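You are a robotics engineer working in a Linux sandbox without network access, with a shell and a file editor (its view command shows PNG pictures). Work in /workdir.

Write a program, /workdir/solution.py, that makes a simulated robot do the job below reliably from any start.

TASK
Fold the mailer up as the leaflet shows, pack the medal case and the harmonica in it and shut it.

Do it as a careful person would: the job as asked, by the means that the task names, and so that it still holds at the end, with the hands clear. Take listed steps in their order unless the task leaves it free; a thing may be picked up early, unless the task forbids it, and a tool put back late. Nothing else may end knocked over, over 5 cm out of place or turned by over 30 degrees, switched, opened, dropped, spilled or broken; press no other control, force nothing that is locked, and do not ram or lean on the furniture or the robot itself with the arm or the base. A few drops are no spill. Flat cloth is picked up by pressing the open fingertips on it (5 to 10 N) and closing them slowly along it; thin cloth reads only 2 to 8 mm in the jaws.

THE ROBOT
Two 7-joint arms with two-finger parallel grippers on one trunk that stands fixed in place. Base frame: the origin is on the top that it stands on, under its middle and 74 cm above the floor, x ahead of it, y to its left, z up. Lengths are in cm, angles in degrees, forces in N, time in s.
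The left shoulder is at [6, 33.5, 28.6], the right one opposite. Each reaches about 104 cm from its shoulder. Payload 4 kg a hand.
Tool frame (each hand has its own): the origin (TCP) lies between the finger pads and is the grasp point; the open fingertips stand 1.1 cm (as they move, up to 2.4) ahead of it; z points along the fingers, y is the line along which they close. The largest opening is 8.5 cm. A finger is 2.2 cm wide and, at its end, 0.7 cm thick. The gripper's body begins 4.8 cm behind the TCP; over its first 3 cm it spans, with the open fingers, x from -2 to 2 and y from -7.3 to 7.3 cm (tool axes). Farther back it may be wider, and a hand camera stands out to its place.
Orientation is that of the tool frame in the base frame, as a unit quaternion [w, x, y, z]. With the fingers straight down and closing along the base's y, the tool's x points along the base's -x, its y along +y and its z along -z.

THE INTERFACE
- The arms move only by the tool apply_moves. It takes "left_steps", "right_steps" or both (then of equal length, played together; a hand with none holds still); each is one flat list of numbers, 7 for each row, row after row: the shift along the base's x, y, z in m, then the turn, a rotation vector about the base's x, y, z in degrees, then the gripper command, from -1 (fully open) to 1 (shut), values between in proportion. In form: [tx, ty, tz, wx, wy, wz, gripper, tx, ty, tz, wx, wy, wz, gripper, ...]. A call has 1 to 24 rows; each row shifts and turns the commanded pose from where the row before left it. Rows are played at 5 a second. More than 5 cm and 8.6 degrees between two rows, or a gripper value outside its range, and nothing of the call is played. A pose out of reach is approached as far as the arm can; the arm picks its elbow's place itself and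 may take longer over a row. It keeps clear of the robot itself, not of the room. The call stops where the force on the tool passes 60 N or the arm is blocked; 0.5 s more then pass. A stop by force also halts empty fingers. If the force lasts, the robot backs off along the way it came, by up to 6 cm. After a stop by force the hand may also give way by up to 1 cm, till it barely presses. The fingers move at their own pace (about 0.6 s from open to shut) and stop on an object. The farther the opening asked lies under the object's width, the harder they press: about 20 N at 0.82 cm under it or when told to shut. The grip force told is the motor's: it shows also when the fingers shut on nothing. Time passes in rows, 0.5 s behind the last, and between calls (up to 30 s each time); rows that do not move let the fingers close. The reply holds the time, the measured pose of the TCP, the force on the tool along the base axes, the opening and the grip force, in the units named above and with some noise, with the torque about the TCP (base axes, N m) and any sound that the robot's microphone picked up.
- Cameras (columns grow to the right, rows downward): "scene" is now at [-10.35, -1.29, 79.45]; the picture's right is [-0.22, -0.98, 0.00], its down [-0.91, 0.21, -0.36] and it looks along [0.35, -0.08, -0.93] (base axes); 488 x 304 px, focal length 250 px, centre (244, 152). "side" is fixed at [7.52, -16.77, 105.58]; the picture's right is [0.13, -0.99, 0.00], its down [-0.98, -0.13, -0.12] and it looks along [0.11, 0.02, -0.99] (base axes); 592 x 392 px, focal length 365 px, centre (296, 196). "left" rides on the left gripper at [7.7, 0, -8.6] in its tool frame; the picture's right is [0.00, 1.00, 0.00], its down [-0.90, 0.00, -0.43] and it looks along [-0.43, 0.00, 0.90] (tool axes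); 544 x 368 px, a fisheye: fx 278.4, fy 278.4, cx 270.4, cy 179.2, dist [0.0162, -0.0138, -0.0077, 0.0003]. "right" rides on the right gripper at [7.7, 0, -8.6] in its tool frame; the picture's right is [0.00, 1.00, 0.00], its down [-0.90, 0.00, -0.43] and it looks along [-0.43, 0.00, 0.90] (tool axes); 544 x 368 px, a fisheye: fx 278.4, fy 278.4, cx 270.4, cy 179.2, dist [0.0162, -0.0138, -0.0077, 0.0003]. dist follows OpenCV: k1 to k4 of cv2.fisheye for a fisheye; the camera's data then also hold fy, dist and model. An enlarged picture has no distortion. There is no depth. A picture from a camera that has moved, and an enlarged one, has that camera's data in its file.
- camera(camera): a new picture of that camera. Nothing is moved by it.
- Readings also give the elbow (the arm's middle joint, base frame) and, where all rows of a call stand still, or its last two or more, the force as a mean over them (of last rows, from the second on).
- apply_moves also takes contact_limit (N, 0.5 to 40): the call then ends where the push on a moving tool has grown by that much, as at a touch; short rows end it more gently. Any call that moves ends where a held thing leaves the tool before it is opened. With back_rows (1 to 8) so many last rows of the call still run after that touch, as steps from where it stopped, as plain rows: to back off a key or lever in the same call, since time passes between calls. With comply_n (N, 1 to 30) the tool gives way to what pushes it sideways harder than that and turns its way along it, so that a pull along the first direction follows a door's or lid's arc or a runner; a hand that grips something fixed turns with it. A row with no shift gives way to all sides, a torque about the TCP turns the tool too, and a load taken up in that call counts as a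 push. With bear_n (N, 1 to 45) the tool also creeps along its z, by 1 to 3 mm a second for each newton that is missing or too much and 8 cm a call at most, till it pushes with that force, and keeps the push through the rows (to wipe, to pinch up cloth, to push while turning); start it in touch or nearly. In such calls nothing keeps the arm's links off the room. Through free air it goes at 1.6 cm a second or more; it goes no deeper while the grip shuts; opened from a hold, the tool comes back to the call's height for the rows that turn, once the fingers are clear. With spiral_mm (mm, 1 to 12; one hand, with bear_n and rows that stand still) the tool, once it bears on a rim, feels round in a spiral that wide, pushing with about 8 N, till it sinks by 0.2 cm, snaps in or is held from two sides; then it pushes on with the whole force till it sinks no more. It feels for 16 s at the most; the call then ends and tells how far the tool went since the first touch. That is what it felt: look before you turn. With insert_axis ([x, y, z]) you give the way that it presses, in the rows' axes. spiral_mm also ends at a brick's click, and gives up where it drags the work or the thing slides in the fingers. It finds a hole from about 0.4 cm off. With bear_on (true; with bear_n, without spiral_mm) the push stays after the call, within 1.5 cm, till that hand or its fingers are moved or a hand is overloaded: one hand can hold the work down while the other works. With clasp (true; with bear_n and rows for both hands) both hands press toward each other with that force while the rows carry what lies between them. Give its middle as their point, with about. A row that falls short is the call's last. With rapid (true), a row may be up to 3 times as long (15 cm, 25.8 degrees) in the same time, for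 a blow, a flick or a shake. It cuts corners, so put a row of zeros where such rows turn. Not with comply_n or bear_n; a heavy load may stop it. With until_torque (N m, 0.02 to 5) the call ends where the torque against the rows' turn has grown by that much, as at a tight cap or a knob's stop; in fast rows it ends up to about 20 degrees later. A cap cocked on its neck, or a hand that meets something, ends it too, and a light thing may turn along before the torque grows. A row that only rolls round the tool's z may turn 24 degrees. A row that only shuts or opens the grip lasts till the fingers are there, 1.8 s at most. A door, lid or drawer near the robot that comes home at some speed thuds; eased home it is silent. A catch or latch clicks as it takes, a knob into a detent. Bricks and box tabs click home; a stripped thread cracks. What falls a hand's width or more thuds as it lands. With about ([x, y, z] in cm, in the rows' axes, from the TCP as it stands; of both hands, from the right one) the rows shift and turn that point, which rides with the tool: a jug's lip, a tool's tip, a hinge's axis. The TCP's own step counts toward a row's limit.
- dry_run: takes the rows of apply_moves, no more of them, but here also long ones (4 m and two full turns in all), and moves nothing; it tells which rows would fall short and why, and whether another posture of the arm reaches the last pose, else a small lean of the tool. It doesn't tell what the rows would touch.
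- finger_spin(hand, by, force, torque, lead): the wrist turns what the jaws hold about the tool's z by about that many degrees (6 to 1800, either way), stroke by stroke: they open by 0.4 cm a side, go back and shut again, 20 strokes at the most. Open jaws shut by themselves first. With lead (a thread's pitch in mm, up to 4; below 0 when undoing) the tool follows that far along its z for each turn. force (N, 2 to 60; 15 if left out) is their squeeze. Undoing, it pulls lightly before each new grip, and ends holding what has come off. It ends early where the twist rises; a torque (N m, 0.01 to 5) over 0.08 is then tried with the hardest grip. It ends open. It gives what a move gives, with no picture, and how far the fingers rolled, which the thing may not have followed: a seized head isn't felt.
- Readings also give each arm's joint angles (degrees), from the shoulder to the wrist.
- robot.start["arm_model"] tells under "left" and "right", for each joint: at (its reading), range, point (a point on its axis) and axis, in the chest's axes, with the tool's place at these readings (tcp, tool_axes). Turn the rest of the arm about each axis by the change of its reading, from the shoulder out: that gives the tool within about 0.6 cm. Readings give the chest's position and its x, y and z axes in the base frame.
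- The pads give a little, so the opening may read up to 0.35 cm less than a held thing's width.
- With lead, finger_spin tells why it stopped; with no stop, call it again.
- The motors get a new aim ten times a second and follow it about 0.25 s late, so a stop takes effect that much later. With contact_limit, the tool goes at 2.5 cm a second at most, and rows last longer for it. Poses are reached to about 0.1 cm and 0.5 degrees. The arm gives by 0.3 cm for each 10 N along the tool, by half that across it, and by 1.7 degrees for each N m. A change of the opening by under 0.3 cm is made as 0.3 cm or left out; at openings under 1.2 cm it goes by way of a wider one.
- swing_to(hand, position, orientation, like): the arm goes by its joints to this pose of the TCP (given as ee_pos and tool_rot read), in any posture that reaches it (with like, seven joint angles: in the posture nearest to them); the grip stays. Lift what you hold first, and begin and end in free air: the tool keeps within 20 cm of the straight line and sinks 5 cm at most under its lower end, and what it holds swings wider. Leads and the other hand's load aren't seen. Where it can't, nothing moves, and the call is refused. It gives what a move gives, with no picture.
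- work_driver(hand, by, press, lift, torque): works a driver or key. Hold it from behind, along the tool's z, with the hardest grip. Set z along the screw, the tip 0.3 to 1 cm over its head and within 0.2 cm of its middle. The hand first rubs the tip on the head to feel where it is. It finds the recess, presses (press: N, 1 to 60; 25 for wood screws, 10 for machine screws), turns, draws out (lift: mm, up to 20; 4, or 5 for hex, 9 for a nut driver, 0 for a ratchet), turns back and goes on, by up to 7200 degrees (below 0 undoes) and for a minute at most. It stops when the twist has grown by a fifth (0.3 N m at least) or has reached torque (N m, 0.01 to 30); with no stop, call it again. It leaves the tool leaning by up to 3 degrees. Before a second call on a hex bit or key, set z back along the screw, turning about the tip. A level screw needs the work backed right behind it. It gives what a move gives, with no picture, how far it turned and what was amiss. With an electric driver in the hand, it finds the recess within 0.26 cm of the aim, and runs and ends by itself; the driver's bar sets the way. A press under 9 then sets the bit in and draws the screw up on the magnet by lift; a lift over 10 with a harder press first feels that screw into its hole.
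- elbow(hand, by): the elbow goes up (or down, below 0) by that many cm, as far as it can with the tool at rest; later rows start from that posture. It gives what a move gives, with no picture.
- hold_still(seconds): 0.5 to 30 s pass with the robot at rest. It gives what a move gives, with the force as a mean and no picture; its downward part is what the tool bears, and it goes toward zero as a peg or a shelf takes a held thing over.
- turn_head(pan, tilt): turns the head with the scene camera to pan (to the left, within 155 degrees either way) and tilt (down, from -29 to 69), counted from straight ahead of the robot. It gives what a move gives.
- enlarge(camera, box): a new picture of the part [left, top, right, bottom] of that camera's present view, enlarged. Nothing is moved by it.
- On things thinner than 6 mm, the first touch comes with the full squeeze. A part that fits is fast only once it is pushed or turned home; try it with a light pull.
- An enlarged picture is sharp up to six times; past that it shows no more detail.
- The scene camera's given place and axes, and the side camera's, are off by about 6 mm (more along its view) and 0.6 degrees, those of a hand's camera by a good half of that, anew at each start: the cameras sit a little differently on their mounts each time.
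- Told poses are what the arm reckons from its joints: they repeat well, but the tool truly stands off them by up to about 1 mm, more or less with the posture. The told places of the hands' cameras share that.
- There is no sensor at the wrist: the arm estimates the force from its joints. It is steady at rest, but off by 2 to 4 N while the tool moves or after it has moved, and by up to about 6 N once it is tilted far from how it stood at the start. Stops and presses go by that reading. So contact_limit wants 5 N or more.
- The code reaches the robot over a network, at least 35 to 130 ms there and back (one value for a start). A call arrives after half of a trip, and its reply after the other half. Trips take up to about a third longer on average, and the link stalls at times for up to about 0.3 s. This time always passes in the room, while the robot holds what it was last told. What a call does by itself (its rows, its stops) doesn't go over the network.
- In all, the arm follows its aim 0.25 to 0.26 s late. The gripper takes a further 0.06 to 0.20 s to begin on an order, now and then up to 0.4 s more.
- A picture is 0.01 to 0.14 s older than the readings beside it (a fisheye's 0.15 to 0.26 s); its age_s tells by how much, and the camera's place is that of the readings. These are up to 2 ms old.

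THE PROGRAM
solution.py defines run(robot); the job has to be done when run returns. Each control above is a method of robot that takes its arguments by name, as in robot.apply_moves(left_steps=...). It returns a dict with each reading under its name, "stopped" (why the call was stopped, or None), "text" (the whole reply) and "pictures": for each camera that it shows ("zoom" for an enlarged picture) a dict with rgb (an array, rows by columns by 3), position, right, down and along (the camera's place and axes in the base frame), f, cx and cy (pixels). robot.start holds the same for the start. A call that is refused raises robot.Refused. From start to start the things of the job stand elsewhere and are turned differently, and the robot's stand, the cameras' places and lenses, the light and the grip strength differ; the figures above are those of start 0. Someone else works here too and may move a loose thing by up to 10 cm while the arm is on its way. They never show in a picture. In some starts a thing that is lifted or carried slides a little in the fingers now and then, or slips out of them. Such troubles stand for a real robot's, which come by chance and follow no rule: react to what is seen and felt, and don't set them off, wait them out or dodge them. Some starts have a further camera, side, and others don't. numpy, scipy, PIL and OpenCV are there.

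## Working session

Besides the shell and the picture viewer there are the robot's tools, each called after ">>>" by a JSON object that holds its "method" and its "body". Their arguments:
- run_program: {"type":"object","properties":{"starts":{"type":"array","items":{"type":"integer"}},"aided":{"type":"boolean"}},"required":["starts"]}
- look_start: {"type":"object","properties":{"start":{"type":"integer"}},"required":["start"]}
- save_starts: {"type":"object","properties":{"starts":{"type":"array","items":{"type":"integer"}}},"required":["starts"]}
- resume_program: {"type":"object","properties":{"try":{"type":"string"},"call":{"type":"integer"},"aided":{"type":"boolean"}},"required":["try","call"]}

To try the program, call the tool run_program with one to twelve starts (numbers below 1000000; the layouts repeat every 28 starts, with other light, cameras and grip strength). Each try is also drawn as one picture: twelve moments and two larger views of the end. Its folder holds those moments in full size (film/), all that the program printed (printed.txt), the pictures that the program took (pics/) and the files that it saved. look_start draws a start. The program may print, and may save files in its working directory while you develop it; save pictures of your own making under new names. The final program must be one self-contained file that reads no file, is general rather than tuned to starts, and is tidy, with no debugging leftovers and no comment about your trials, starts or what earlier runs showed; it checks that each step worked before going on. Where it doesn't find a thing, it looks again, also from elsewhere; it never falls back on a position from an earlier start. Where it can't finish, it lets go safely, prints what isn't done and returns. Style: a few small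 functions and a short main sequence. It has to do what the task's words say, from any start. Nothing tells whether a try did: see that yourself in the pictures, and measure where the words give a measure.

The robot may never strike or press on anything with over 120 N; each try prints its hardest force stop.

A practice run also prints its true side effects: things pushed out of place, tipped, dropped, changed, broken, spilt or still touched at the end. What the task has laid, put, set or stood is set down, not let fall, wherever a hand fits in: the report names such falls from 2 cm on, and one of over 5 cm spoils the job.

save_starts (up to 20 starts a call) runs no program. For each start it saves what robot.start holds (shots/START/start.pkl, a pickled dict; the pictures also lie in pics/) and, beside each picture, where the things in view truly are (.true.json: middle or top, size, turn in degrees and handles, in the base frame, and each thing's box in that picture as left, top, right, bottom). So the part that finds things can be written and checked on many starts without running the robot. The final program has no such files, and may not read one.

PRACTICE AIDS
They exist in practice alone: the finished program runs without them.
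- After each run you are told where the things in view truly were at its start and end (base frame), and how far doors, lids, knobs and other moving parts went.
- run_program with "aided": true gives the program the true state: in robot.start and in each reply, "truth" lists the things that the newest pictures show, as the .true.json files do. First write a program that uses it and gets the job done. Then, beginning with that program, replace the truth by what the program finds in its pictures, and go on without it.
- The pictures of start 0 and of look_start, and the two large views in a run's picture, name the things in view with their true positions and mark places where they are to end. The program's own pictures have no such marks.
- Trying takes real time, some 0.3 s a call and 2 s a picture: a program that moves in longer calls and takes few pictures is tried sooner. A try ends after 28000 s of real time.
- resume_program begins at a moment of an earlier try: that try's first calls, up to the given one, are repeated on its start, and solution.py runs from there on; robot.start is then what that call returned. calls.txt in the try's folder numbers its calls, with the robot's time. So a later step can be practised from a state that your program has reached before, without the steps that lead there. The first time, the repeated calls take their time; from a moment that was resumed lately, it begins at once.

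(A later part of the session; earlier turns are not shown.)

```bash
cd /workdir && ls && ls dev && wc -l dev/*.py && cat dev/mk && cat dev/core.py
```

```text
dev
dev_old1
dev_old2
pics
runs
shots
solution.py
start0
v
cam.py
chk
core.py
data.py
e1.py
e10.py
e11.py
e2.py
e3.py
e4.py
e5.py
e6.py
e7.py
e8.py
e9.py
ed.py
eye.py
eye0.py
fin.py
geo.py
h.py
ip.py
it.py
items.py
kin.py
lg
lid.py
ls
main.py
mk
model.py
mont
ortho.py
pk.py
r.py
see.py
sm
steps.py
sv.py
t.py
vt.py
x.py
xlib.py
xp.py
y.py
z.py
    11 dev/cam.py
   311 dev/core.py
     9 dev/data.py
    20 dev/e1.py
    45 dev/e10.py
    19 dev/e11.py
    20 dev/e2.py
    32 dev/e3.py
    47 dev/e4.py
    31 dev/e5.py
    18 dev/e6.py
    41 dev/e7.py
    20 dev/e8.py
    36 dev/e9.py
     4 dev/ed.py
   129 dev/eye.py
    25 dev/eye0.py
    18 dev/fin.py
    48 dev/geo.py
    47 dev/h.py
    20 dev/ip.py
    11 dev/it.py
   125 dev/items.py
    28 dev/kin.py
    78 dev/lid.py
   170 dev/main.py
    53 dev/model.py
    17 dev/ortho.py
    21 dev/pk.py
    78 dev/r.py
   194 dev/see.py
   259 dev/steps.py
    15 dev/sv.py
    21 dev/t.py
    27 dev/vt.py
     1 dev/x.py
    92 dev/xlib.py
     1 dev/xp.py
    17 dev/y.py
    11 dev/z.py
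  2170 total
#!/bin/sh
cd /workdir/dev; f=""; for a in "$@"; do f="$f $a.py"; done; cat core.py h.py $f > /workdir/solution.py
import itertools

import cv2
import numpy as np
from scipy import ndimage
from scipy.spatial.distance import cdist
from scipy.spatial.transform import Rotation

SIDE = {"left": 1, "right": -1}
OTHER = {"left": "right", "right": "left"}
UP = np.array([0.0, 0.0, 1.0])
OPEN, OVER_LID = 8.5, 26
ASIDE_POSTURE = [-73, 8, 5, 99, 0, 73, 98]
HALF_U, WALL, LID, TUCK, LONG, CARD = 5.65, 6.27, 10.96, 5.66, 22.9, 0.3
SIZE = {"medal case": (8.8, 5.2, 1.9), "harmonica": (10.2, 2.7, 1.9)}


class Trouble(Exception):
    pass


def tries(failure, count=3):
    """For a loop that breaks off once its step has worked."""
    yield from range(count)
    raise Trouble(failure)


def vec(*a):
    return np.array(a, float)


def turned_by(*degrees):
    return cv2.Rodrigues(np.radians(vec(*degrees)))[0]


def spin(deg):
    return turned_by(0, 0, deg)


def polar(r, deg):
    return r * np.cos(np.radians(deg)), r * np.sin(np.radians(deg))


def wrap(deg):
    return (deg + 180) % 360 - 180


def azimuth(way):
    return np.degrees(np.arctan2(way[1], way[0]))


def aim(camera, lean_x=0.0, lean_y=0.0):
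    """Fingers down, the camera toward that azimuth, the wrist leaning toward x and y."""
    return turned_by(-lean_y, lean_x, 0) @ spin(camera) * (1, -1, -1)


def tips_ahead(gap):
    return 2.4 - 5.715 * (1 - np.sqrt(1 - ((max(gap, 0) / 2 - 0.62) / 5.715) ** 2))


def shoulder(hand):
    return vec(6, 33.5 * SIDE[hand], 28.6)


def bearing(hand, tip):
    return azimuth(tip - shoulder(hand))


def roll(hand, pose):
    """The camera's azimuth, counted from straight away from the shoulder; the wrist's range ends near 180."""
    tip, rot, _ = pose
    return wrap(azimuth((rot[0, 0] - rot[1, 1], rot[1, 0] + rot[0, 1])) - bearing(hand, tip))


def stretch(hand, tip, rot):
    return np.linalg.norm(tip - 33.0 * rot[:, 2] - shoulder(hand))


def easy(hand, tip, rot):
    """Whether the elbow need neither fold too tightly nor pass over the shoulder."""
    return stretch(hand, tip, rot) > 26.5 and stretch(hand, tip - 42 * UP, rot) > 37


def unfolded(hand, pose, yaw=0.0, least=0):
    """The pose, tipped toward that azimuth just so far that the arm takes it easily."""
    tip, rot, gap = pose
    axis = np.cross(spin(yaw)[:, 0], rot[:, 2])
    for deg in range(least, 40):
        tipped = turned_by(*deg * axis / np.linalg.norm(axis)) @ rot
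        if easy(hand, tip, tipped):
            break
    return tip + UP * 1.1 * abs(tipped[2, 0]), tipped, gap


def raised(pose, by):
    return pose[0] + by * UP, *pose[1:]


class Frame:
    """A place on the table; side -1 mirrors it, so that one path serves both hands."""

    def __init__(self, x, y, yaw, side=1):
        self.x, self.y, self.yaw, self.side = float(x), float(y), float(yaw), side

    def of(self, hand):
        return Frame(self.x, self.y, self.yaw, SIDE[hand])

    def at(self, u, v, z=0.0):
        return vec(self.x, self.y, 0) + spin(self.yaw) @ vec(u, v * self.side, z)

    def beyond(self, u, v, turn=0.0):
        return Frame(*self.at(u, v)[:2], wrap(self.yaw + turn * self.side), self.side)

    def pose(self, u, v, z, camera, lean_u=0.0, lean_v=0.0, gap=0.0):
        return self.at(u, v, z), spin(self.yaw) @ aim(camera * self.side, lean_u, lean_v * self.side), gap

    def near(self, other, cm, deg=180):
        return np.hypot(self.x - other.x, self.y - other.y) < cm and abs(wrap(self.yaw - other.yaw)) <= deg


def aside(hand, camera=-20):
    return Frame(0, 0, 0).of(hand).pose(14, 68, 22, camera)


def chain(a, b, radius, count=9):
    """Balls in a row, each as its middle and its radius."""
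    return [(*middle, radius) for middle in np.linspace(a, b, count)]


def trunk_balls():
    balls = chain((0, 0, 0), (0, 0, 11), 5.2) + chain((-4, 0, 12), (-4, 0, 60), 3.5, 16)
    for hand in SIDE:
        balls += chain(shoulder(hand) * (1, 1, 0), shoulder(hand), 4.8) + [(*shoulder(hand), 8.5)]
    return balls


def hand_balls(pose, laden=False):
    """Balls that cover the hand and what it carries; the first is the wrist."""
    tip, rot, gap = pose
    pairs = [(0, gap / 2 + 0.3, 2.2, 1.2), (0, gap / 2 + 1.5, 5, 1.8), (0, 5.2, 8.7, 2.1), (5, 2.5, 19, 2.4)]
    singles = [(0, 0, 33, 4.6), (0, 0, 25, 4.6), (0, 0, 17, 4.3), (0, 0, 10, 3.8), (7.5, 0, 12.4, 2.6), (-3.2, 0, 12.4, 2.6)]
    balls = np.array(singles + pairs + [(x, -y, back, r) for x, y, back, r in pairs] + chain((-4, 0, 0.5), (4, 0, 0.5), 1.9, 3 * laden))
    return np.column_stack([tip + balls[:, :3] * (1, 1, -1) @ rot.T, balls[:, 3]])


def clearance(hand, pose, obstacles, laden=False):
    """How far the hand and the forearm stay from the table and from these balls."""
    balls = hand_balls(pose, laden)
    wrist = balls[0, :3] + 15 * UP
    balls = np.vstack([balls, chain(wrist, 0.4 * wrist + 0.6 * (shoulder(hand) + 15 * UP), 5, 4)])
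    gaps = cdist(balls[:, :3], obstacles[:, :3]) - balls[:, 3:] - obstacles[:, 3]
    return min(gaps.min(), (balls[:, 2] - balls[:, 3])[balls[:, 3] > 2].min())


def corner(hand, pose):
    """The pose as seven numbers that can be blended: place, roll, lean toward x and y, and opening."""
    back = -pose[1][:, 2]
    lean = polar(np.degrees(np.arccos(min(back[2], 1))), azimuth(back))
    return vec(*pose[0], roll(hand, pose), *lean, pose[2])


def way_through(hand, *corners):
    """Short steps through free air, each tipped away from the shoulder where it must be."""
    poses = []
    for a, b in zip(corners, corners[1:]):
        count = int(max(np.linalg.norm((b - a)[:3]) / 4, np.linalg.norm((b - a)[3:6]) / 7.5)) + 1
        poses += [(c[:3], aim(bearing(hand, c[:3]) + c[3], c[4], c[5]), c[6]) for c in np.linspace(a, b, count + 1)[1:]]
    return [p if easy(hand, *p[:2]) else unfolded(hand, p, bearing(hand, p[0])) for p in poses]


def route(hand, start, goal, height, slant, bend):
    """Legs that lead up to that height (along the fingers, with slant), round the arm's base and the post, and down."""
    first, last = (corner(hand, (tip + max(height - tip[2], 0) * (-rot[:, 2] if slant else UP), rot, gap)) for tip, rot, gap in (start, goal))
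    low, high = sorted((float(first[1]), float(last[1])))
    bends = [(bend[0], bend[1] * SIDE[hand])] * (low < 36 * SIDE[hand] < high) + [(min(bend[0], 23), 0)] * (low < -8 and high > 8)
    bends = sorted(bends, key=lambda place: abs(place[1] - first[1])) or [(first + last)[:2] / 2]
    rolls = np.linspace(first[3], last[3], len(bends) + 2)[1:]
    middles = [vec(*place, height if len(bends) > 1 else min(first[2], last[2]), turn, 0, 0, last[6]) for place, turn in zip(bends, rolls)]
    legs = [way_through(hand, corner(hand, start), first, middles[0])] + [way_through(hand, a, b) for a, b in zip(middles, middles[1:])]
    return legs + [way_through(hand, middles[-1], last, corner(hand, goal))[:-1] + [goal]]


class Arms:
    """Moves the hands along lists of poses: (middle of the fingertips, orientation, opening)."""

    def __init__(self, robot):
        self.robot, self.now = robot, robot.start
        self.gap = {h: robot.start[h + "_finger_gap"] for h in SIDE}
        self.sent, self.heard = {}, ""
        self.scenery, self.room = [], 30

    def call(self, name, **args):
        reply = getattr(self.robot, name)(**args)
        if "left_ee_pos" in reply:
            self.now = reply
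        self.heard += reply["text"]
        return reply

    def tcp(self, hand):
        w, x, y, z = self.now[hand + "_tool_rot"]
        return vec(*self.now[hand + "_ee_pos"]), Rotation.from_quat([x, y, z, w]).as_matrix()

    def pose(self, hand, shift=(0, 0, 0), gap=None):
        place, rot = self.tcp(hand)
        gap = self.gap[hand] if gap is None else gap
        return place + tips_ahead(gap) * rot[:, 2] + shift, rot, gap

    def opening(self, hand):
        return self.now[hand + "_finger_gap"]

    def laden(self, hand):
        return self.opening(hand) > max(1.8, self.gap[hand] + 0.6)

    def balls(self, hand):
        own, elbow = hand_balls(self.pose(hand, gap=self.opening(hand))), self.now[hand + "_elbow"]
        return [*own, *chain(own[0, :3], elbow, 5), *chain(elbow, shoulder(hand), 6)]

    def obstacles(self, hand):
        return np.array(trunk_balls() + self.balls(OTHER[hand]) + self.scenery)

    def rows(self, paths, step, turn, go_on):
        last = {h: self.sent[h] if go_on and h in self.sent else self.tcp(h) for h in paths}
        gaps, rows = dict(self.gap), {h: [] for h in paths}
        for poses in zip(*paths.values()):
            legs = {}
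            for hand, (tip, rot, gap) in zip(paths, poses):
                place = tip - tips_ahead(gap) * rot[:, 2]
                legs[hand] = (place - last[hand][0], Rotation.from_matrix(rot @ last[hand][1].T).as_rotvec(degrees=True), gap)
                last[hand] = place, rot
            n = int(max(max(np.linalg.norm(d) / step, np.linalg.norm(w) / turn) for d, w, _ in legs.values())) + 1
            for hand, (d, w, gap) in legs.items():
                grips = np.clip(1 - 2 * np.linspace(gaps[hand], gap, n + 1)[1:] / OPEN, -1, 1)
                rows[hand] += [[*d / n / 100, *w / n, g] for g in grips]
                gaps[hand] = gap
        return rows, last

    def move(self, paths, step=3.5, turn=8.0, go_on=False, **options):
        """True if the whole way was gone. With go_on it starts from the last aim, not from where the hand was pushed."""
        rows, last = self.rows(paths, step, turn, go_on)
        self.sent = {}
        for first in range(0, len(next(iter(rows.values()))), 24):
            part = {h: r[first:first + 24] for h, r in rows.items()}
            reply = self.call("apply_moves", **{h + "_steps": np.ravel(r).tolist() for h, r in part.items()}, **options)
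            self.gap.update({h: OPEN * (1 - r[-1][6]) / 2 for h, r in part.items()})
            if reply["stopped"] or "out of reach" in reply["text"]:
                return False
        if "bear_n" not in options:
            self.sent = last
        return True

    def go(self, hand, *poses, **options):
        return self.move({hand: poses}, **options)

    def insist(self, hand, *poses, go_on=True, **options):
        """Go on where card that slides between the pads is taken for a lost thing."""
        for _ in range(5):
            done = self.go(hand, *poses, go_on=go_on, **options)
            if "left the tool" not in str(self.now["stopped"]):
                break
        return done

    def wait(self, seconds):
        self.call("hold_still", seconds=seconds)

    def press(self, hand, force):
        self.go(hand, *[self.pose(hand)] * 6, bear_n=force, bear_on=True)

    def glide(self, hand, *poses):
        way = way_through(hand, *[corner(hand, p) for p in (self.pose(hand), *poses)])
        return self.go(hand, *way[:-1], poses[-1], step=4.8, turn=8.5)

    def best_route(self, hand, pose, height):
        """The least crowded of the routes that cross at that height or higher."""
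        obstacles, laden, best = self.obstacles(hand), self.laden(hand), (np.inf, None)
        bends = (min(24, self.room - 3) if laden else 24, 38), (29, 38), (25, 25)
        for rank, (higher, slant, bend) in enumerate(itertools.product((0, 6, 13), (False, True), bends)):
            if rank / 10 < best[0]:
                legs = route(hand, self.pose(hand), pose, height + higher, slant, bend)
                cost = rank / 10 + sum(max(0, 2 - clearance(hand, p, obstacles, laden)) ** 2 for leg in legs for p in leg)
                best = min(best, (cost, legs), key=lambda choice: choice[0])
        return best[1]

    def reach(self, hand, pose, height):
        """Go to the pose through free air, higher up if that fails; False if the hand has lost its load."""
        laden = self.laden(hand)
        for attempt in tries(f"the way of the {hand} hand is blocked"):
            legs = self.best_route(hand, pose, height + 7 * attempt)
            for leg in legs:
                if not self.go(hand, *leg, step=4.8, turn=8.5) or leg is legs[-1]:
                    break
                self.call("elbow", hand=hand, by=40)
            if laden:
                self.wait(0.5)
            if laden > self.laden(hand) or np.linalg.norm(self.pose(hand)[0] - pose[0]) < 1.2:
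                return laden <= self.laden(hand)

    def swing_aside(self, hand):
        tip, rot, _ = raised(aside(hand), 6)
        x, y, z, w = Rotation.from_matrix(rot).as_quat()
        self.call("swing_to", hand=hand, position=tip.tolist(), orientation=[w, x, y, z], like=ASIDE_POSTURE)
        self.sent = {}

    def lift(self, hand, by=1.5):
        self.insist(hand, self.pose(hand, by * UP), go_on=False)

    def rest(self, hand, height=12):
        self.reach(hand, (*aside(hand)[:2], self.gap[hand]), height)

    def hold(self, hand, pose, height, force=30):
        self.reach(hand, raised(pose, 0.5), height)
        self.press(hand, force)
```

```bash
cd /workdir && cat dev/model.py dev/see.py
```

```text
def mirrored(half):
    return [*half, *[(u, -v) for u, v in half[::-1]]]


def blank():
    """Each panel's parent, crease (a point on it and the way that the panel lies from it) and outline, all laid flat."""
    panels = {
        "floor": (None, (0, 0), (1, 0), mirrored([(-5.65, 9.33), (5.65, 9.33)])),
        "front": ("floor", (-5.65, 0), (-1, 0), mirrored([(-5.65, 9), (-11.92, 9)])),
        "back": ("floor", (5.65, 0), (1, 0), mirrored([(5.65, 9), (11.93, 9)])),
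        "lid": ("back", (11.93, 0), (1, 0), mirrored([(11.93, 8.3), (22.89, 8.3)])),
        "tuck": ("lid", (22.89, 0), (1, 0), mirrored([(22.89, 7.7), (26.8, 7.5), (27.95, 6.95), (28.5, 5.7)])),
    }
    ear = [(6, 9), (6, 14.1), (10.2, 14.1), (11.6, 11.7), (11.6, 9)]
    sides = {
        "front ear": ("front", 9, [(-u, v) for u, v in ear]),
        "back ear": ("back", 9, ear),
        "outer": ("floor", 9.33, [(-5.65, 9.33), (-5.65, 15.63), (5.65, 15.63), (5.65, 9.33)]),
        "top": ("outer", 15.63, [(-5.5, 15.63), (-5.5, 16.31), (5.5, 16.31), (5.5, 15.63)]),
        "inner": ("top", 16.31, [(-5.35, 16.31), (-4.95, 22.3), (4.95, 22.3), (5.35, 16.31)]),
        "wing": ("lid", 8.2, [(12, 8.2), (12.7, 10.1), (14.2, 11.8), (16.8, 13.45), (20.2, 13.45), (22.1, 8.2)]),
    }
    for side, sign in SIDE.items():
        for name, (parent, crease, outline) in sides.items():
            parent = parent if parent in panels else f"{side} {parent}"
            panels[f"{side} {name}"] = parent, (0, sign * crease), (0, sign), [(u, sign * v) for u, v in outline]
    return panels


PANELS = blank()
RIMS = {"front": [1], "tuck": [3], **{f"{side} {end} ear": [2, 3] for side in SIDE for end in ("front", "back")}}


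def folded(box, angles):
    """The corners and the normal of every panel in the base frame, with the creases at these angles."""
    placed, panels = {None: (spin(box.yaw), box.at(0, 0, CARD / 2))}, {}
    for name, (parent, point, way, outline) in PANELS.items():
        turn = turned_by(*angles.get(name, 0) * vec(way[1], -way[0], 0))
        rot, place = placed[parent]
        rot, place = placed[name] = rot @ turn, place + rot @ (vec(*point, 0) - turn @ vec(*point, 0))
        panels[name] = np.array(outline) @ rot[:, :2].T + place, rot[:, 2]
    return panels


def mailer_balls(state):
    """Small balls along the edges of the mailer's panels and across them."""
    balls = []
    for corners, _ in folded(frame_of(state), state).values():
        if corners[:, 2].max() > 1:
            balls += [ball for a, b in itertools.combinations(corners, 2) for ball in chain(a, b, 0.3, int(np.linalg.norm(a - b) / 2.5) + 2)]
    return balls


AXES = "right", "down", "along"


def project(picture, points):
    """The columns and rows of these points in a plain or a fisheye picture."""
    x, y, z = ((points - picture["position"]) @ picture[axis] for axis in AXES)
    aslant = np.hypot(x, y) + 1e-9
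    angle = np.minimum(np.arctan2(aslant, z), 1.5)
    if picture.get("model") == "fisheye":
        spread = angle * np.polyval([*picture["dist"][::-1], 1], angle ** 2) / aslant
    else:
        spread = np.tan(angle) / aslant
    columns = picture["cx"] - 0.5 + picture["f"] * spread * x
    rows = picture["cy"] - 0.5 + picture.get("fy", picture["f"]) * spread * y
    return columns.astype(np.float32), rows.astype(np.float32)


def shadow(camera, points):
    """Where the camera sees these points against the table."""
    return camera[:2] + (points[:, :2] - camera[:2]) / np.maximum(1 - points[:, 2:] / camera[2], 0.3)


def ramp(value, low, high):
    return np.clip((value - low) / (high - low), 0, 1).astype(np.float32)


class Plan:
    """A picture redrawn as it falls on the table's plane, with its colours told against the table's own."""

    def __init__(self, picture, xs, ys, cell):
        self.camera, self.corner, self.cell = picture["position"], vec(xs[0], ys[0]), cell
        self.x, self.y = np.meshgrid(np.arange(*xs, cell), np.arange(*ys, cell), indexing="ij")
        points = np.dstack([self.x, self.y, 0 * self.x])
        rgb = cv2.remap(picture["rgb"], *project(picture, points), cv2.INTER_LINEAR)
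        rays = (points - self.camera) / np.linalg.norm(points - self.camera, axis=2, keepdims=True)
        self.hidden = np.zeros(self.x.shape, bool)
        for *middle, radius in picture["robot"]:
            way = middle - self.camera
            if way @ way > (radius + 3.5) ** 2:
                self.hidden |= rays @ way > np.sqrt(way @ way - (radius + 0.6) ** 2)
        self.seen = rgb.any(axis=2) & ~self.hidden
        r, g, b = np.log(rgb + 4.0).transpose(2, 0, 1)
        self.grain = self.blur(abs(g - self.blur(g, 2.5)), 2.5)
        tone, lit = np.dstack([r - g, b - g, g]), self.seen & (g > 4) & (self.x < 36)
        lit[0, 0] = True
        smooth = tone[lit & (self.grain <= np.median(self.grain[lit]))]
        table = np.percentile(smooth, 15, axis=0, method="lower")
        for _ in range(3):
            table = np.percentile(smooth[abs(smooth[:, 1] - table[1]) < 0.04], 50, axis=0, method="lower")
        self.red, self.blue, self.light = (tone - table).transpose(2, 0, 1)

    def blur(self, values, width):
        return cv2.blur(values * 1.0, [int(width / self.cell) | 1] * 2)

    def tidy(self, values, how, width=1.0):
        return cv2.morphologyEx(values, how, np.ones([int(width / self.cell) | 1] * 2))

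    def table(self):
        """The smooth stretches of the table's colour that reach to the robot's foot."""
        plain = self.seen & (self.grain < 0.035) & (np.hypot(self.blur(self.red, 1.5), self.blur(self.blue, 1.5)) < 0.035)
        parts, _ = ndimage.label(self.tidy(plain * 1.0, cv2.MORPH_OPEN, 2))
        return (parts > 0) & np.isin(parts, parts[(abs(self.x - 7) < 11) & (abs(self.y) < 40)])

    def card(self):
        """The votes for blue faces and for cut edges, which show as thin lines; what the faces enclose counts as hidden."""
        blueness = self.blue - self.red
        amount, sure = np.exp(self.light) * (np.exp(self.blue) - np.exp(self.red)), blueness > 0.6
        share = ramp(amount * self.blur(sure, 1) / (self.blur(amount * sure, 1) + 1e-6), 0.1, 0.9)
        lines, solid = self.tidy(blueness, cv2.MORPH_BLACKHAT), self.tidy(sure * 1.0, cv2.MORPH_CLOSE) > 0
        self.seen &= solid | ~ndimage.binary_fill_holes(solid | self.hidden)
        faces = self.votes(np.maximum(share, self.blur(sure, 1) > 0.99))
        return np.dstack([faces, self.seen * (2 * ramp(lines, 0.1, 0.5) - 0.2)]).astype(np.float32)

    def item(self, name):
        """The votes for the case's dark red, or for the harmonica's metal and its wooden comb."""
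        reddish, warm = ramp(self.red, 0.08, 0.3), ramp(self.blue, -0.03, -0.15)
        if name == "medal case":
            share = reddish * (1 - warm) * ramp(self.red, 0.85, 0.65)
        else:
            metal = np.maximum(ramp(self.blue, 0.03, 0.1), ramp(self.light, -0.9, -1.2)) * ramp(self.blue - self.red, 0.6, 0.4) * (1 - reddish)
            share = np.maximum(self.tidy(metal, cv2.MORPH_OPEN), reddish * warm * ramp(self.light, -0.2, -0.4))
        return self.votes(self.tidy(share, cv2.MORPH_CLOSE))[..., None]

    def votes(self, share):
        """1 for, -1 against, and next to nothing where the place is hidden."""
        return np.where(self.seen, 2 * share - 1, -0.02).astype(np.float32)

    def paint(self, shapes):
        """A mask of these convex shapes, where the camera sees them."""
        mask = np.zeros(self.x.shape, np.uint8)
        for corners in shapes:
            sixteenths = np.round(16 * (shadow(self.camera, corners) - self.corner)[:, ::-1] / self.cell).astype(np.int32)
            cv2.fillConvexPoly(mask, cv2.convexHull(sixteenths), 250, cv2.LINE_AA, 4)
        return cv2.erode(mask, None) / np.float32(250)


def frame_of(state):
    return Frame(state["x"], state["y"], wrap(state["yaw"]))


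def mailer_mask(plan, state):
    """Where the mailer's blue faces should be seen, and where the cut edges of what stands up."""
    box, faces, rims = frame_of(state), [], []
    for name, (corners, normal) in folded(box, state).items():
        corners = box.at(0, 0) + (corners - box.at(0, 0)) * state["size"]
        half = normal * np.sign(normal @ (plan.camera - corners[0])) * CARD / 2
        faces.append(corners + half)
        if name in RIMS and abs(normal[2]) < 0.7 and state.get(name.split()[0] + " outer", 0) < 45 and state.get("lid", 0) < 45:
            rims += [np.vstack([corners[i:i + 2] + 1.3 * half, corners[i:i + 2] - 1.3 * half]) for i in RIMS[name]]
    return np.dstack([plan.paint(faces), plan.paint(rims)])


def search(plan, votes, mask_of, state, yaws):
    """The best of all places in the plan at these turns, with its score."""
    best = -np.inf, state
    for yaw in yaws:
        mask = mask_of(plan, {**state, "yaw": yaw})
        left, top, width, height = cv2.boundingRect(mask.any(axis=2).astype(np.uint8))
        room = cv2.copyMakeBorder(votes, *[20] * 4, cv2.BORDER_CONSTANT, value=0)
        _, score, _, (column, row) = cv2.minMaxLoc(cv2.matchTemplate(room, mask[top:top + height, left:left + width], cv2.TM_CCORR))
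        if score > best[0]:
            best = score, {**state, "x": state["x"] + (row - 20 - top) * plan.cell, "y": state["y"] + (column - 20 - left) * plan.cell, "yaw": yaw}
    return best


def climb(score, state, moves):
    """Try one change after the other, in ever smaller steps, while the score grows."""
    best = score(state)
    for size in (1, 0.5, 0.25, 0.12, 0.06):
        for _ in range(8):
            before = best
            for move, sign in itertools.product(moves, (1, -1)):
                trial = {**state, **{name: state[name] + sign * size * by for name, by in move.items()}}
                if (value := score(trial)) > best:
                    best, state = value, trial
            if best == before:
                break
    return state


def window(camera, state, margin, creases=()):
    """The bounds in x and in y within which the camera sees the mailer, whatever the angles of these creases."""
    states = [state] + [{**state, name: angle} for name in creases for angle in np.linspace(*creases[name], 3)]
    spots = shadow(camera, np.vstack([corners for s in states for corners, _ in folded(frame_of(s), s).values()]))
    return np.column_stack([spots.min(axis=0) - margin, spots.max(axis=0) + margin])


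def fit_mailer(picture, state, spread, creases=(), size=False):
    """The mailer's place, and each crease's angle within its range, that explain the picture best; and how well they do."""
    rough = Plan(picture, *window(picture["position"], state, 22), 0.5)
    for turns in np.arange(-spread, spread + 1, 3), (-3, -1.5, 0, 1.5, 3):
        _, state = search(rough, rough.card() * np.float32((1, 0)), mailer_mask, state, np.add(turns, state["yaw"]))
    plan = Plan(picture, *window(picture["position"], state, 4, creases), 0.1)
    votes, moves = plan.card(), [{"x": 0.6}, {"y": 0.6}, {"yaw": 2}] + [{"size": 0.01}] * size
    tied = [{"x": 0.6, "front": -5.5, "back": 1.6}, {"back": 3, "lid": -4.2}]

    def score(trial):
        return np.vdot(votes, mailer_mask(plan, trial))

    for _ in range(2):
        state = climb(score, state, moves)
        for name in creases:
            state = max(({**state, name: angle} for angle in np.arange(*creases[name], 3)), key=score)
    state = climb(score, state, moves + [{name: 3} for name in creases] + [move for move in tied if {*move} <= {*creases, "x"}])
    mask = mailer_mask(plan, state)[..., 0] * plan.seen
    return state, np.vdot(votes[..., 0], mask) / (mask.sum() + 1)


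def item_mask(plan, state):
    """The item's outline counts for it, and a band round it against it."""
    def block(margin):
        length, width, height = SIZE[state["name"]]
        corners = itertools.product((-length / 2 - margin, length / 2 + margin), (-width / 2 - margin, width / 2 + margin), (0.2, height - 0.2))
        return plan.paint([np.array([frame_of(state).at(u, v, z + state["z"]) for u, v, z in corners])])

    inside, band = block(-0.1), block(1.6) - block(-0.1)
    return (inside / (inside.sum() + 1) - band / (band.sum() + 1))[..., None] / 2


def fit_item(picture, name, xs, ys, z=0.0):
    """The best place for the item within these bounds, and a score that is 1 for a plain sight of it."""
    rough, state = Plan(picture, xs, ys, 0.4), {"name": name, "x": np.mean(xs), "y": np.mean(ys), "z": z}
    _, state = search(rough, rough.item(name), item_mask, state, range(0, 180, 10))
    plan = Plan(picture, state["x"] + vec(-14, 14), state["y"] + vec(-14, 14), 0.12)
    votes = plan.item(name)

    def score(trial):
        return np.vdot(votes, item_mask(plan, trial))

    state = climb(score, state, [{"x": 1}, {"y": 1}, {"yaw": 8}])
    mask = item_mask(plan, state)
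    return frame_of(state), 2 * min(np.vdot(votes, mask.clip(0, 1)), np.vdot(votes, mask.clip(-1, 0)))
```

```bash
cd /workdir && cat dev/eye.py dev/items.py
```

```text
def hiding(arms):
    """Balls over all of the robot that can stand in a camera's way."""
    bases = [ball for hand in SIDE for ball in chain(shoulder(hand) * (1, 1, 0), shoulder(hand), 4.7)]
    return arms.balls("left") + arms.balls("right") + bases + chain((0, 0, 0), (0, 0, 11), 4.7) + chain((2.5, 0, 15), (-13, 0, 62), 3.1)


def camera_error(picture, seen, box):
    """How far the camera stands off its told place (in its own axes) and is turned, if the mailer seen so lies at box."""
    turn = wrap(box.yaw - seen["yaw"])
    place = box.at(0, 0) + spin(turn) @ (picture["position"] - frame_of(seen).at(0, 0)) / seen["size"]
    return vec(*[(place - picture["position"]) @ picture[axis] for axis in AXES], turn)


class Eye:
    """Keeps what the cameras have shown of the table, the mailer and the two items."""

    def __init__(self, arms):
        self.arms, self.places, self.stands = arms, {}, []
        self.errors = {camera: np.zeros(4) for camera in ("scene", *SIDE)}
        self.mailer = {"x": 15.0, "y": 0.0, "yaw": 0.0, "size": 1.0}

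    def picture(self, camera, bounds=None):
        """A new picture, enlarged on these bounds if any, with the camera's error taken out as far as it is known."""
        if camera in SIDE:
            self.arms.wait(0.5)
        if bounds is None:
            picture = self.arms.call("camera", camera=camera)["pictures"][camera]
        else:
            spots = np.column_stack(project(self.wide, np.array(list(itertools.product(*bounds, [0])))))
            box = np.clip([spots.min(axis=0), spots.max(axis=0)], 0, self.wide["rgb"].shape[1::-1]).astype(int)
            picture = self.arms.call("enlarge", camera=camera, box=box.ravel().tolist())["pictures"]["zoom"]
        *offset, turn = self.errors[camera]
        place = picture["position"] + sum(by * picture[axis] for by, axis in zip(offset, AXES))
        return {**picture, **{axis: spin(turn) @ picture[axis] for axis in AXES}, "position": place, "robot": hiding(self.arms)}

    def look_round(self):
        """Pictures by the head, and by each hand both ways from beside its arm's base."""
        pictures = [self.picture("scene")]
        for camera, hand in itertools.product((160, -20), SIDE):
            self.arms.glide(hand, aside(hand, camera))
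            pictures.append(self.picture(hand))
        return pictures

    def survey(self):
        self.arms.call("turn_head", pan=0, tilt=69)
        pictures = self.look_round()
        self.wide = pictures[0]
        self.mailer, _ = fit_mailer(self.wide, self.mailer, 180)
        plans = [Plan(picture, (-40, 70), (-80, 80), 0.5) for picture in pictures]
        self.map, table = plans[0], np.any([plan.table() for plan in plans], axis=0)
        self.bare = ndimage.distance_transform_edt(table) * self.map.cell
        free = table | (mailer_mask(self.map, self.mailer)[..., 0] > 0.5) | ~np.any([plan.seen for plan in plans], axis=0)
        self.arms.room = self.free_room(free, table, 1)
        self.free_room(free, table, -1)
        for name in SIZE:
            self.find(name, pictures)
        return self.box()

    def free_room(self, free, table, way):
        """How far the table is free ahead (1) or behind (-1). Where it goes on beyond that, things stand on it."""
        lane, ahead = abs(self.map.y[0] + 12) < 28, way * (self.map.x - 8)
        blocked = ndimage.binary_opening(~free, np.ones((int(14 / self.map.cell), 1))) & (ahead > 0)
        room = np.median(np.where(blocked, ahead, ahead.max()).min(axis=0)[lane]) + 1
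        if (table & (ahead > room + 5)).sum() * self.map.cell ** 2 > 50:
            self.stands += [ball for z in range(2, 27, 3) for ball in chain((8 + way * (room + 1), -70, z), (8 + way * (room + 1), 50, z), 1, 41)]
        return 8 + way * room

    def is_bare(self, place, radius):
        return self.bare[tuple(((place.at(0, 0)[:2] - self.map.corner) / self.map.cell).astype(int))] > radius

    def expect(self, state):
        self.mailer.update(state)
        self.arms.scenery = self.stands + mailer_balls(self.mailer)

    def box(self, guess=None, creases=None, camera="scene"):
        """Look at the mailer, and measure the walls and the lid that stand and these creases, each within its range."""
        self.mailer.update({"x": guess.x, "y": guess.y, "yaw": guess.yaw} if guess else {})
        creases = {**{name: self.mailer[name] + vec(-9, 10) for name in ("front", "back", "lid") if name in self.mailer}, **(creases or {})}
        for attempt in tries("the mailer is not seen", 5):
            before, close = frame_of(self.mailer), camera == "scene" and attempt != 2
            picture = self.picture(camera, window(self.wide["position"], self.mailer, 4, creases) if close else None)
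            state, match = fit_mailer(picture, self.mailer, 180 if attempt == 2 else 30, creases)
            if match > 0.45:
                self.expect(state)
                if frame_of(state).near(before, 2.5, 6):
                    return frame_of(state)

    def angle(self, crease, low=-15, high=120):
        self.box(creases={crease: (low, high)})
        return self.mailer[crease]

    def calibrate(self):
        """Each hand looks at the flat blank from two opposite rolls, whose errors cancel; that sets all cameras right."""
        for _ in tries("the mailer does not lie still"):
            before, views = self.box(), []
            for hand in SIDE:
                tip = vec(max(before.x, 20), np.clip(before.y, -10, 10), 18)
                for turn in (90 * SIDE[hand], -90 * SIDE[hand]):
                    self.arms.reach(hand, (tip, aim(bearing(hand, tip) + turn), 0), 18)
                    views.append((hand, self.picture(hand)))
                self.arms.rest(hand, 18)
            views.append(("scene", self.picture("scene", window(self.wide["position"], self.mailer, 4))))
            fits = [fit_mailer(picture, self.mailer, 6, size=True)[0] for _, picture in views]
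            if frame_of(fits[-1]).near(before, 0.6, 1.5):
                break
        middles = [p["position"] + (frame_of(s).at(0, 0) - p["position"]) / s["size"] for (_, p), s in zip(views[:-1], fits)]
        box = Frame(*np.mean(middles, axis=0)[:2], before.yaw + np.mean([wrap(s["yaw"] - before.yaw) for s in fits]))
        for camera in self.errors:
            self.errors[camera] += np.mean([camera_error(p, s, box) for (name, p), s in zip(views, fits) if name == camera], axis=0)
        return self.box(box)

    def find(self, name, pictures=None):
        """Search the whole table for the item, and once more with new pictures if it is not seen."""
        for _ in tries(f"the {name} is not seen", 2):
            place, match = max((fit_item(p, name, (-12, 44), (-76, 76)) for p in pictures or self.look_round()), key=lambda fit: fit[1])
            if match > 0.28:
                self.places[name] = place
                return place
            pictures = None

    def sees(self, name, camera, place, reach=16, z=0.0):
        """Whether that camera shows the item about that place; if so, its place is noted."""
        bounds = place.x + vec(-reach, reach), place.y + vec(-reach, reach)
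        found, match = fit_item(self.picture(camera, bounds if camera == "scene" else None), name, *bounds, z)
        if match > 0.15:
            self.places[name] = found
        return match > 0.15


GRIP_HEIGHT = {"medal case": 0.3, "harmonica": 0.6}
PACKING_GRIPS = {"medal case": [(0, lean) for lean in (12, 16, 8, 20)], "harmonica": [(0, lean) for lean in range(-12, 29, 4)]}
ANY_GRIP = [(skew, lean) for skew in (0, -12, 12, -24, 24) for lean in range(-48, 37, 4)]
SQUEEZE = -1.3


def grip_pose(item, place, lean, spare=3.0, lift=0.0):
    """Across the item, with the camera toward the place's u and the hand leaning that way."""
    return place.pose(0, 0, GRIP_HEIGHT[item] + abs(polar(1.1, lean)[1]) + lift, 0, lean, gap=SIZE[item][1] + spare)


def room_for(hand, pose, obstacles):
    """The hand's clearance there and a little higher; below 0 if the arm cannot take the pose."""
    if not easy(hand, *pose[:2]) or stretch(hand, *raised(pose, 15)[:2]) > 69 or abs(roll(hand, pose)) > 150:
        return -1
    return min(clearance(hand, raised(pose, by), obstacles) for by in (0, 4))


def grips(item, place, ways, obstacles, least=0.7):
    """Hand, place turned the way that its camera is to look, and lean, of all grips that fit; the best first."""
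    merits = {}
    for hand, turn, (skew, lean) in itertools.product(SIDE, (0, 180), ways):
        turned = place.beyond(0, 0, turn + skew)
        room = room_for(hand, grip_pose(item, turned, lean), obstacles[hand])
        if room > least:
            merits[hand, turned, lean] = min(room, 3) - abs(lean) / 40 - abs(skew) / 12 - abs(place.y - 33 * SIDE[hand]) / 200
    return sorted(merits, key=merits.get, reverse=True)


def pick_up(arms, eye, item, hand, place, lean):
    """Whether the item has been lifted; it may lie elsewhere by now, or be missed."""
    before = eye.places[item]
    arms.reach(hand, grip_pose(item, place, lean, lift=4), 9)
    if not eye.sees(item, hand, before):
        return False
    found = eye.places[item]
    turn = wrap(2 * (found.yaw - before.yaw)) / 2
    place = Frame(found.x, found.y, place.yaw + turn)
    if not found.near(before, 3.5) or abs(turn) > 20 or room_for(hand, grip_pose(item, place, lean), arms.obstacles(hand)) < 0:
        return False
    arms.go(hand, *[grip_pose(item, place, lean, lift=z) for z in (4, 2.5)], step=2)
    if arms.go(hand, grip_pose(item, place, lean), step=0.5, contact_limit=12):
        arms.go(hand, *[grip_pose(item, place, lean, SQUEEZE)] * 4, step=0.3, go_on=True)
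    arms.go(hand, arms.pose(hand, 3 * UP), step=1)
    return arms.laden(hand)


def set_down(arms, hand, item, place, lean, height=0.0, spare=1.6):
    arms.go(hand, grip_pose(item, place, lean, SQUEEZE, height + 2), step=1)
    arms.go(hand, grip_pose(item, place, lean, SQUEEZE, height - 0.1), step=0.3, contact_limit=7)
    arms.go(hand, *[arms.pose(hand, gap=SIZE[item][1] + spare)] * 4)


def in_the_way(place, turned, margin=0):
    """Whether the blank will sweep over the place; it needs more room where it has to be turned round."""
    ends = place.at(-4.5, 0), place.at(4.5, 0)
    return any(-35 - margin < y < 32 + margin or turned and y > 0 and np.hypot(x - 22, y) < 39 + margin for x, y, _ in ends)


def parking_plan(eye, item, turned, obstacles):
    """A grip, and a bare spot out of the way where that grip can leave the item so that it is easy to pack later."""
    place, other = eye.places[item], next(eye.places[name] for name in SIZE if name != item)
    spots = [Frame(x, y, 0) for x in range(4, 29, 2) for y in range(-66, 67, 2)]
    spots = [p.beyond(0, 0, yaw) for p in spots if eye.is_bare(p, 6.5) and not p.near(other, 14) for yaw in range(0, 360, 30)]
    spots.sort(key=lambda p: np.hypot(p.x - 24, p.y) + abs(p.y - place.y) / 2)
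    for hand, way, lean in grips(item, place, ANY_GRIP, obstacles):
        for spot in (p for p in spots if not in_the_way(p, turned, 2)):
            if room_for(hand, grip_pose(item, spot, lean), obstacles[hand]) > 1.5 and grips(item, spot, PACKING_GRIPS[item], obstacles, 2)[2:]:
                return (hand, way, lean), spot
    raise Trouble(f"there is no way to put the {item} aside")


def packing_grip(arms, eye, item, turned=False):
    """Put the item aside, if need be, till it lies out of the way and fit to be packed; the grip for that."""
    for _ in tries(f"the {item} is not put aside", 6):
        obstacles = {hand: arms.obstacles(hand) for hand in SIDE}
        fitting = grips(item, eye.places[item], PACKING_GRIPS[item], obstacles)
        if fitting and not in_the_way(eye.places[item], turned):
            return fitting[0]
        (hand, way, lean), spot = parking_plan(eye, item, turned, obstacles)
        if pick_up(arms, eye, item, hand, way, lean) and arms.reach(hand, grip_pose(item, spot, lean, SQUEEZE, 3), 4):
            set_down(arms, hand, item, spot, lean)
            arms.go(hand, grip_pose(item, spot, lean, lift=4), step=1)
            eye.places[item] = spot
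        seen = eye.sees(item, hand, eye.places[item])
        arms.rest(hand, 9)
        if not seen:
            eye.find(item)


def packed_place(item, hand, box, lean):
    """Place, lean, height and spare opening: the case on the floor, and the harmonica across it, as no hand fits beside it."""
    if item == "medal case":
        return box.beyond(0.3, 0, 180), 12, CARD, 1.6
    return box.beyond(-1.9, 0, -90 * SIDE[hand]), lean, CARD + SIZE["medal case"][2], 0.9


def lower_into(arms, eye, item, hand, lean):
    """Carry the item over the box and see how it sits in the fingers; set it down, unless it is lost on the way."""
    box = eye.box()
    place, lean, height, spare = packed_place(item, hand, box, lean)
    front, above = by_the_front(box, grip_pose(item, place, lean, SQUEEZE), 0)
    if arms.reach(hand, front, 4) and arms.go(hand, above, step=2.5):
        if eye.sees(item, hand, place, 9, 7.3) and (seen := eye.places[item]).near(place, 3):
            place = Frame(2 * place.x - seen.x, 2 * place.y - seen.y, place.yaw)
        set_down(arms, hand, item, place, lean, height, spare)
        arms.snap('set down')
    leave(arms, hand, box, 0)
    return height


def put_in(arms, eye, item):
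    for _ in tries(f"the {item} is not packed", 5):
        hand, way, lean = packing_grip(arms, eye, item)
        height = 0
        if pick_up(arms, eye, item, hand, way, lean):
            height = lower_into(arms, eye, item, hand, lean)
        else:
            arms.rest(hand, 9)
        if not eye.sees(item, "scene", eye.box(), 12, height):
            eye.find(item)
        if eye.places[item].near(eye.box(), 6):
            return
```

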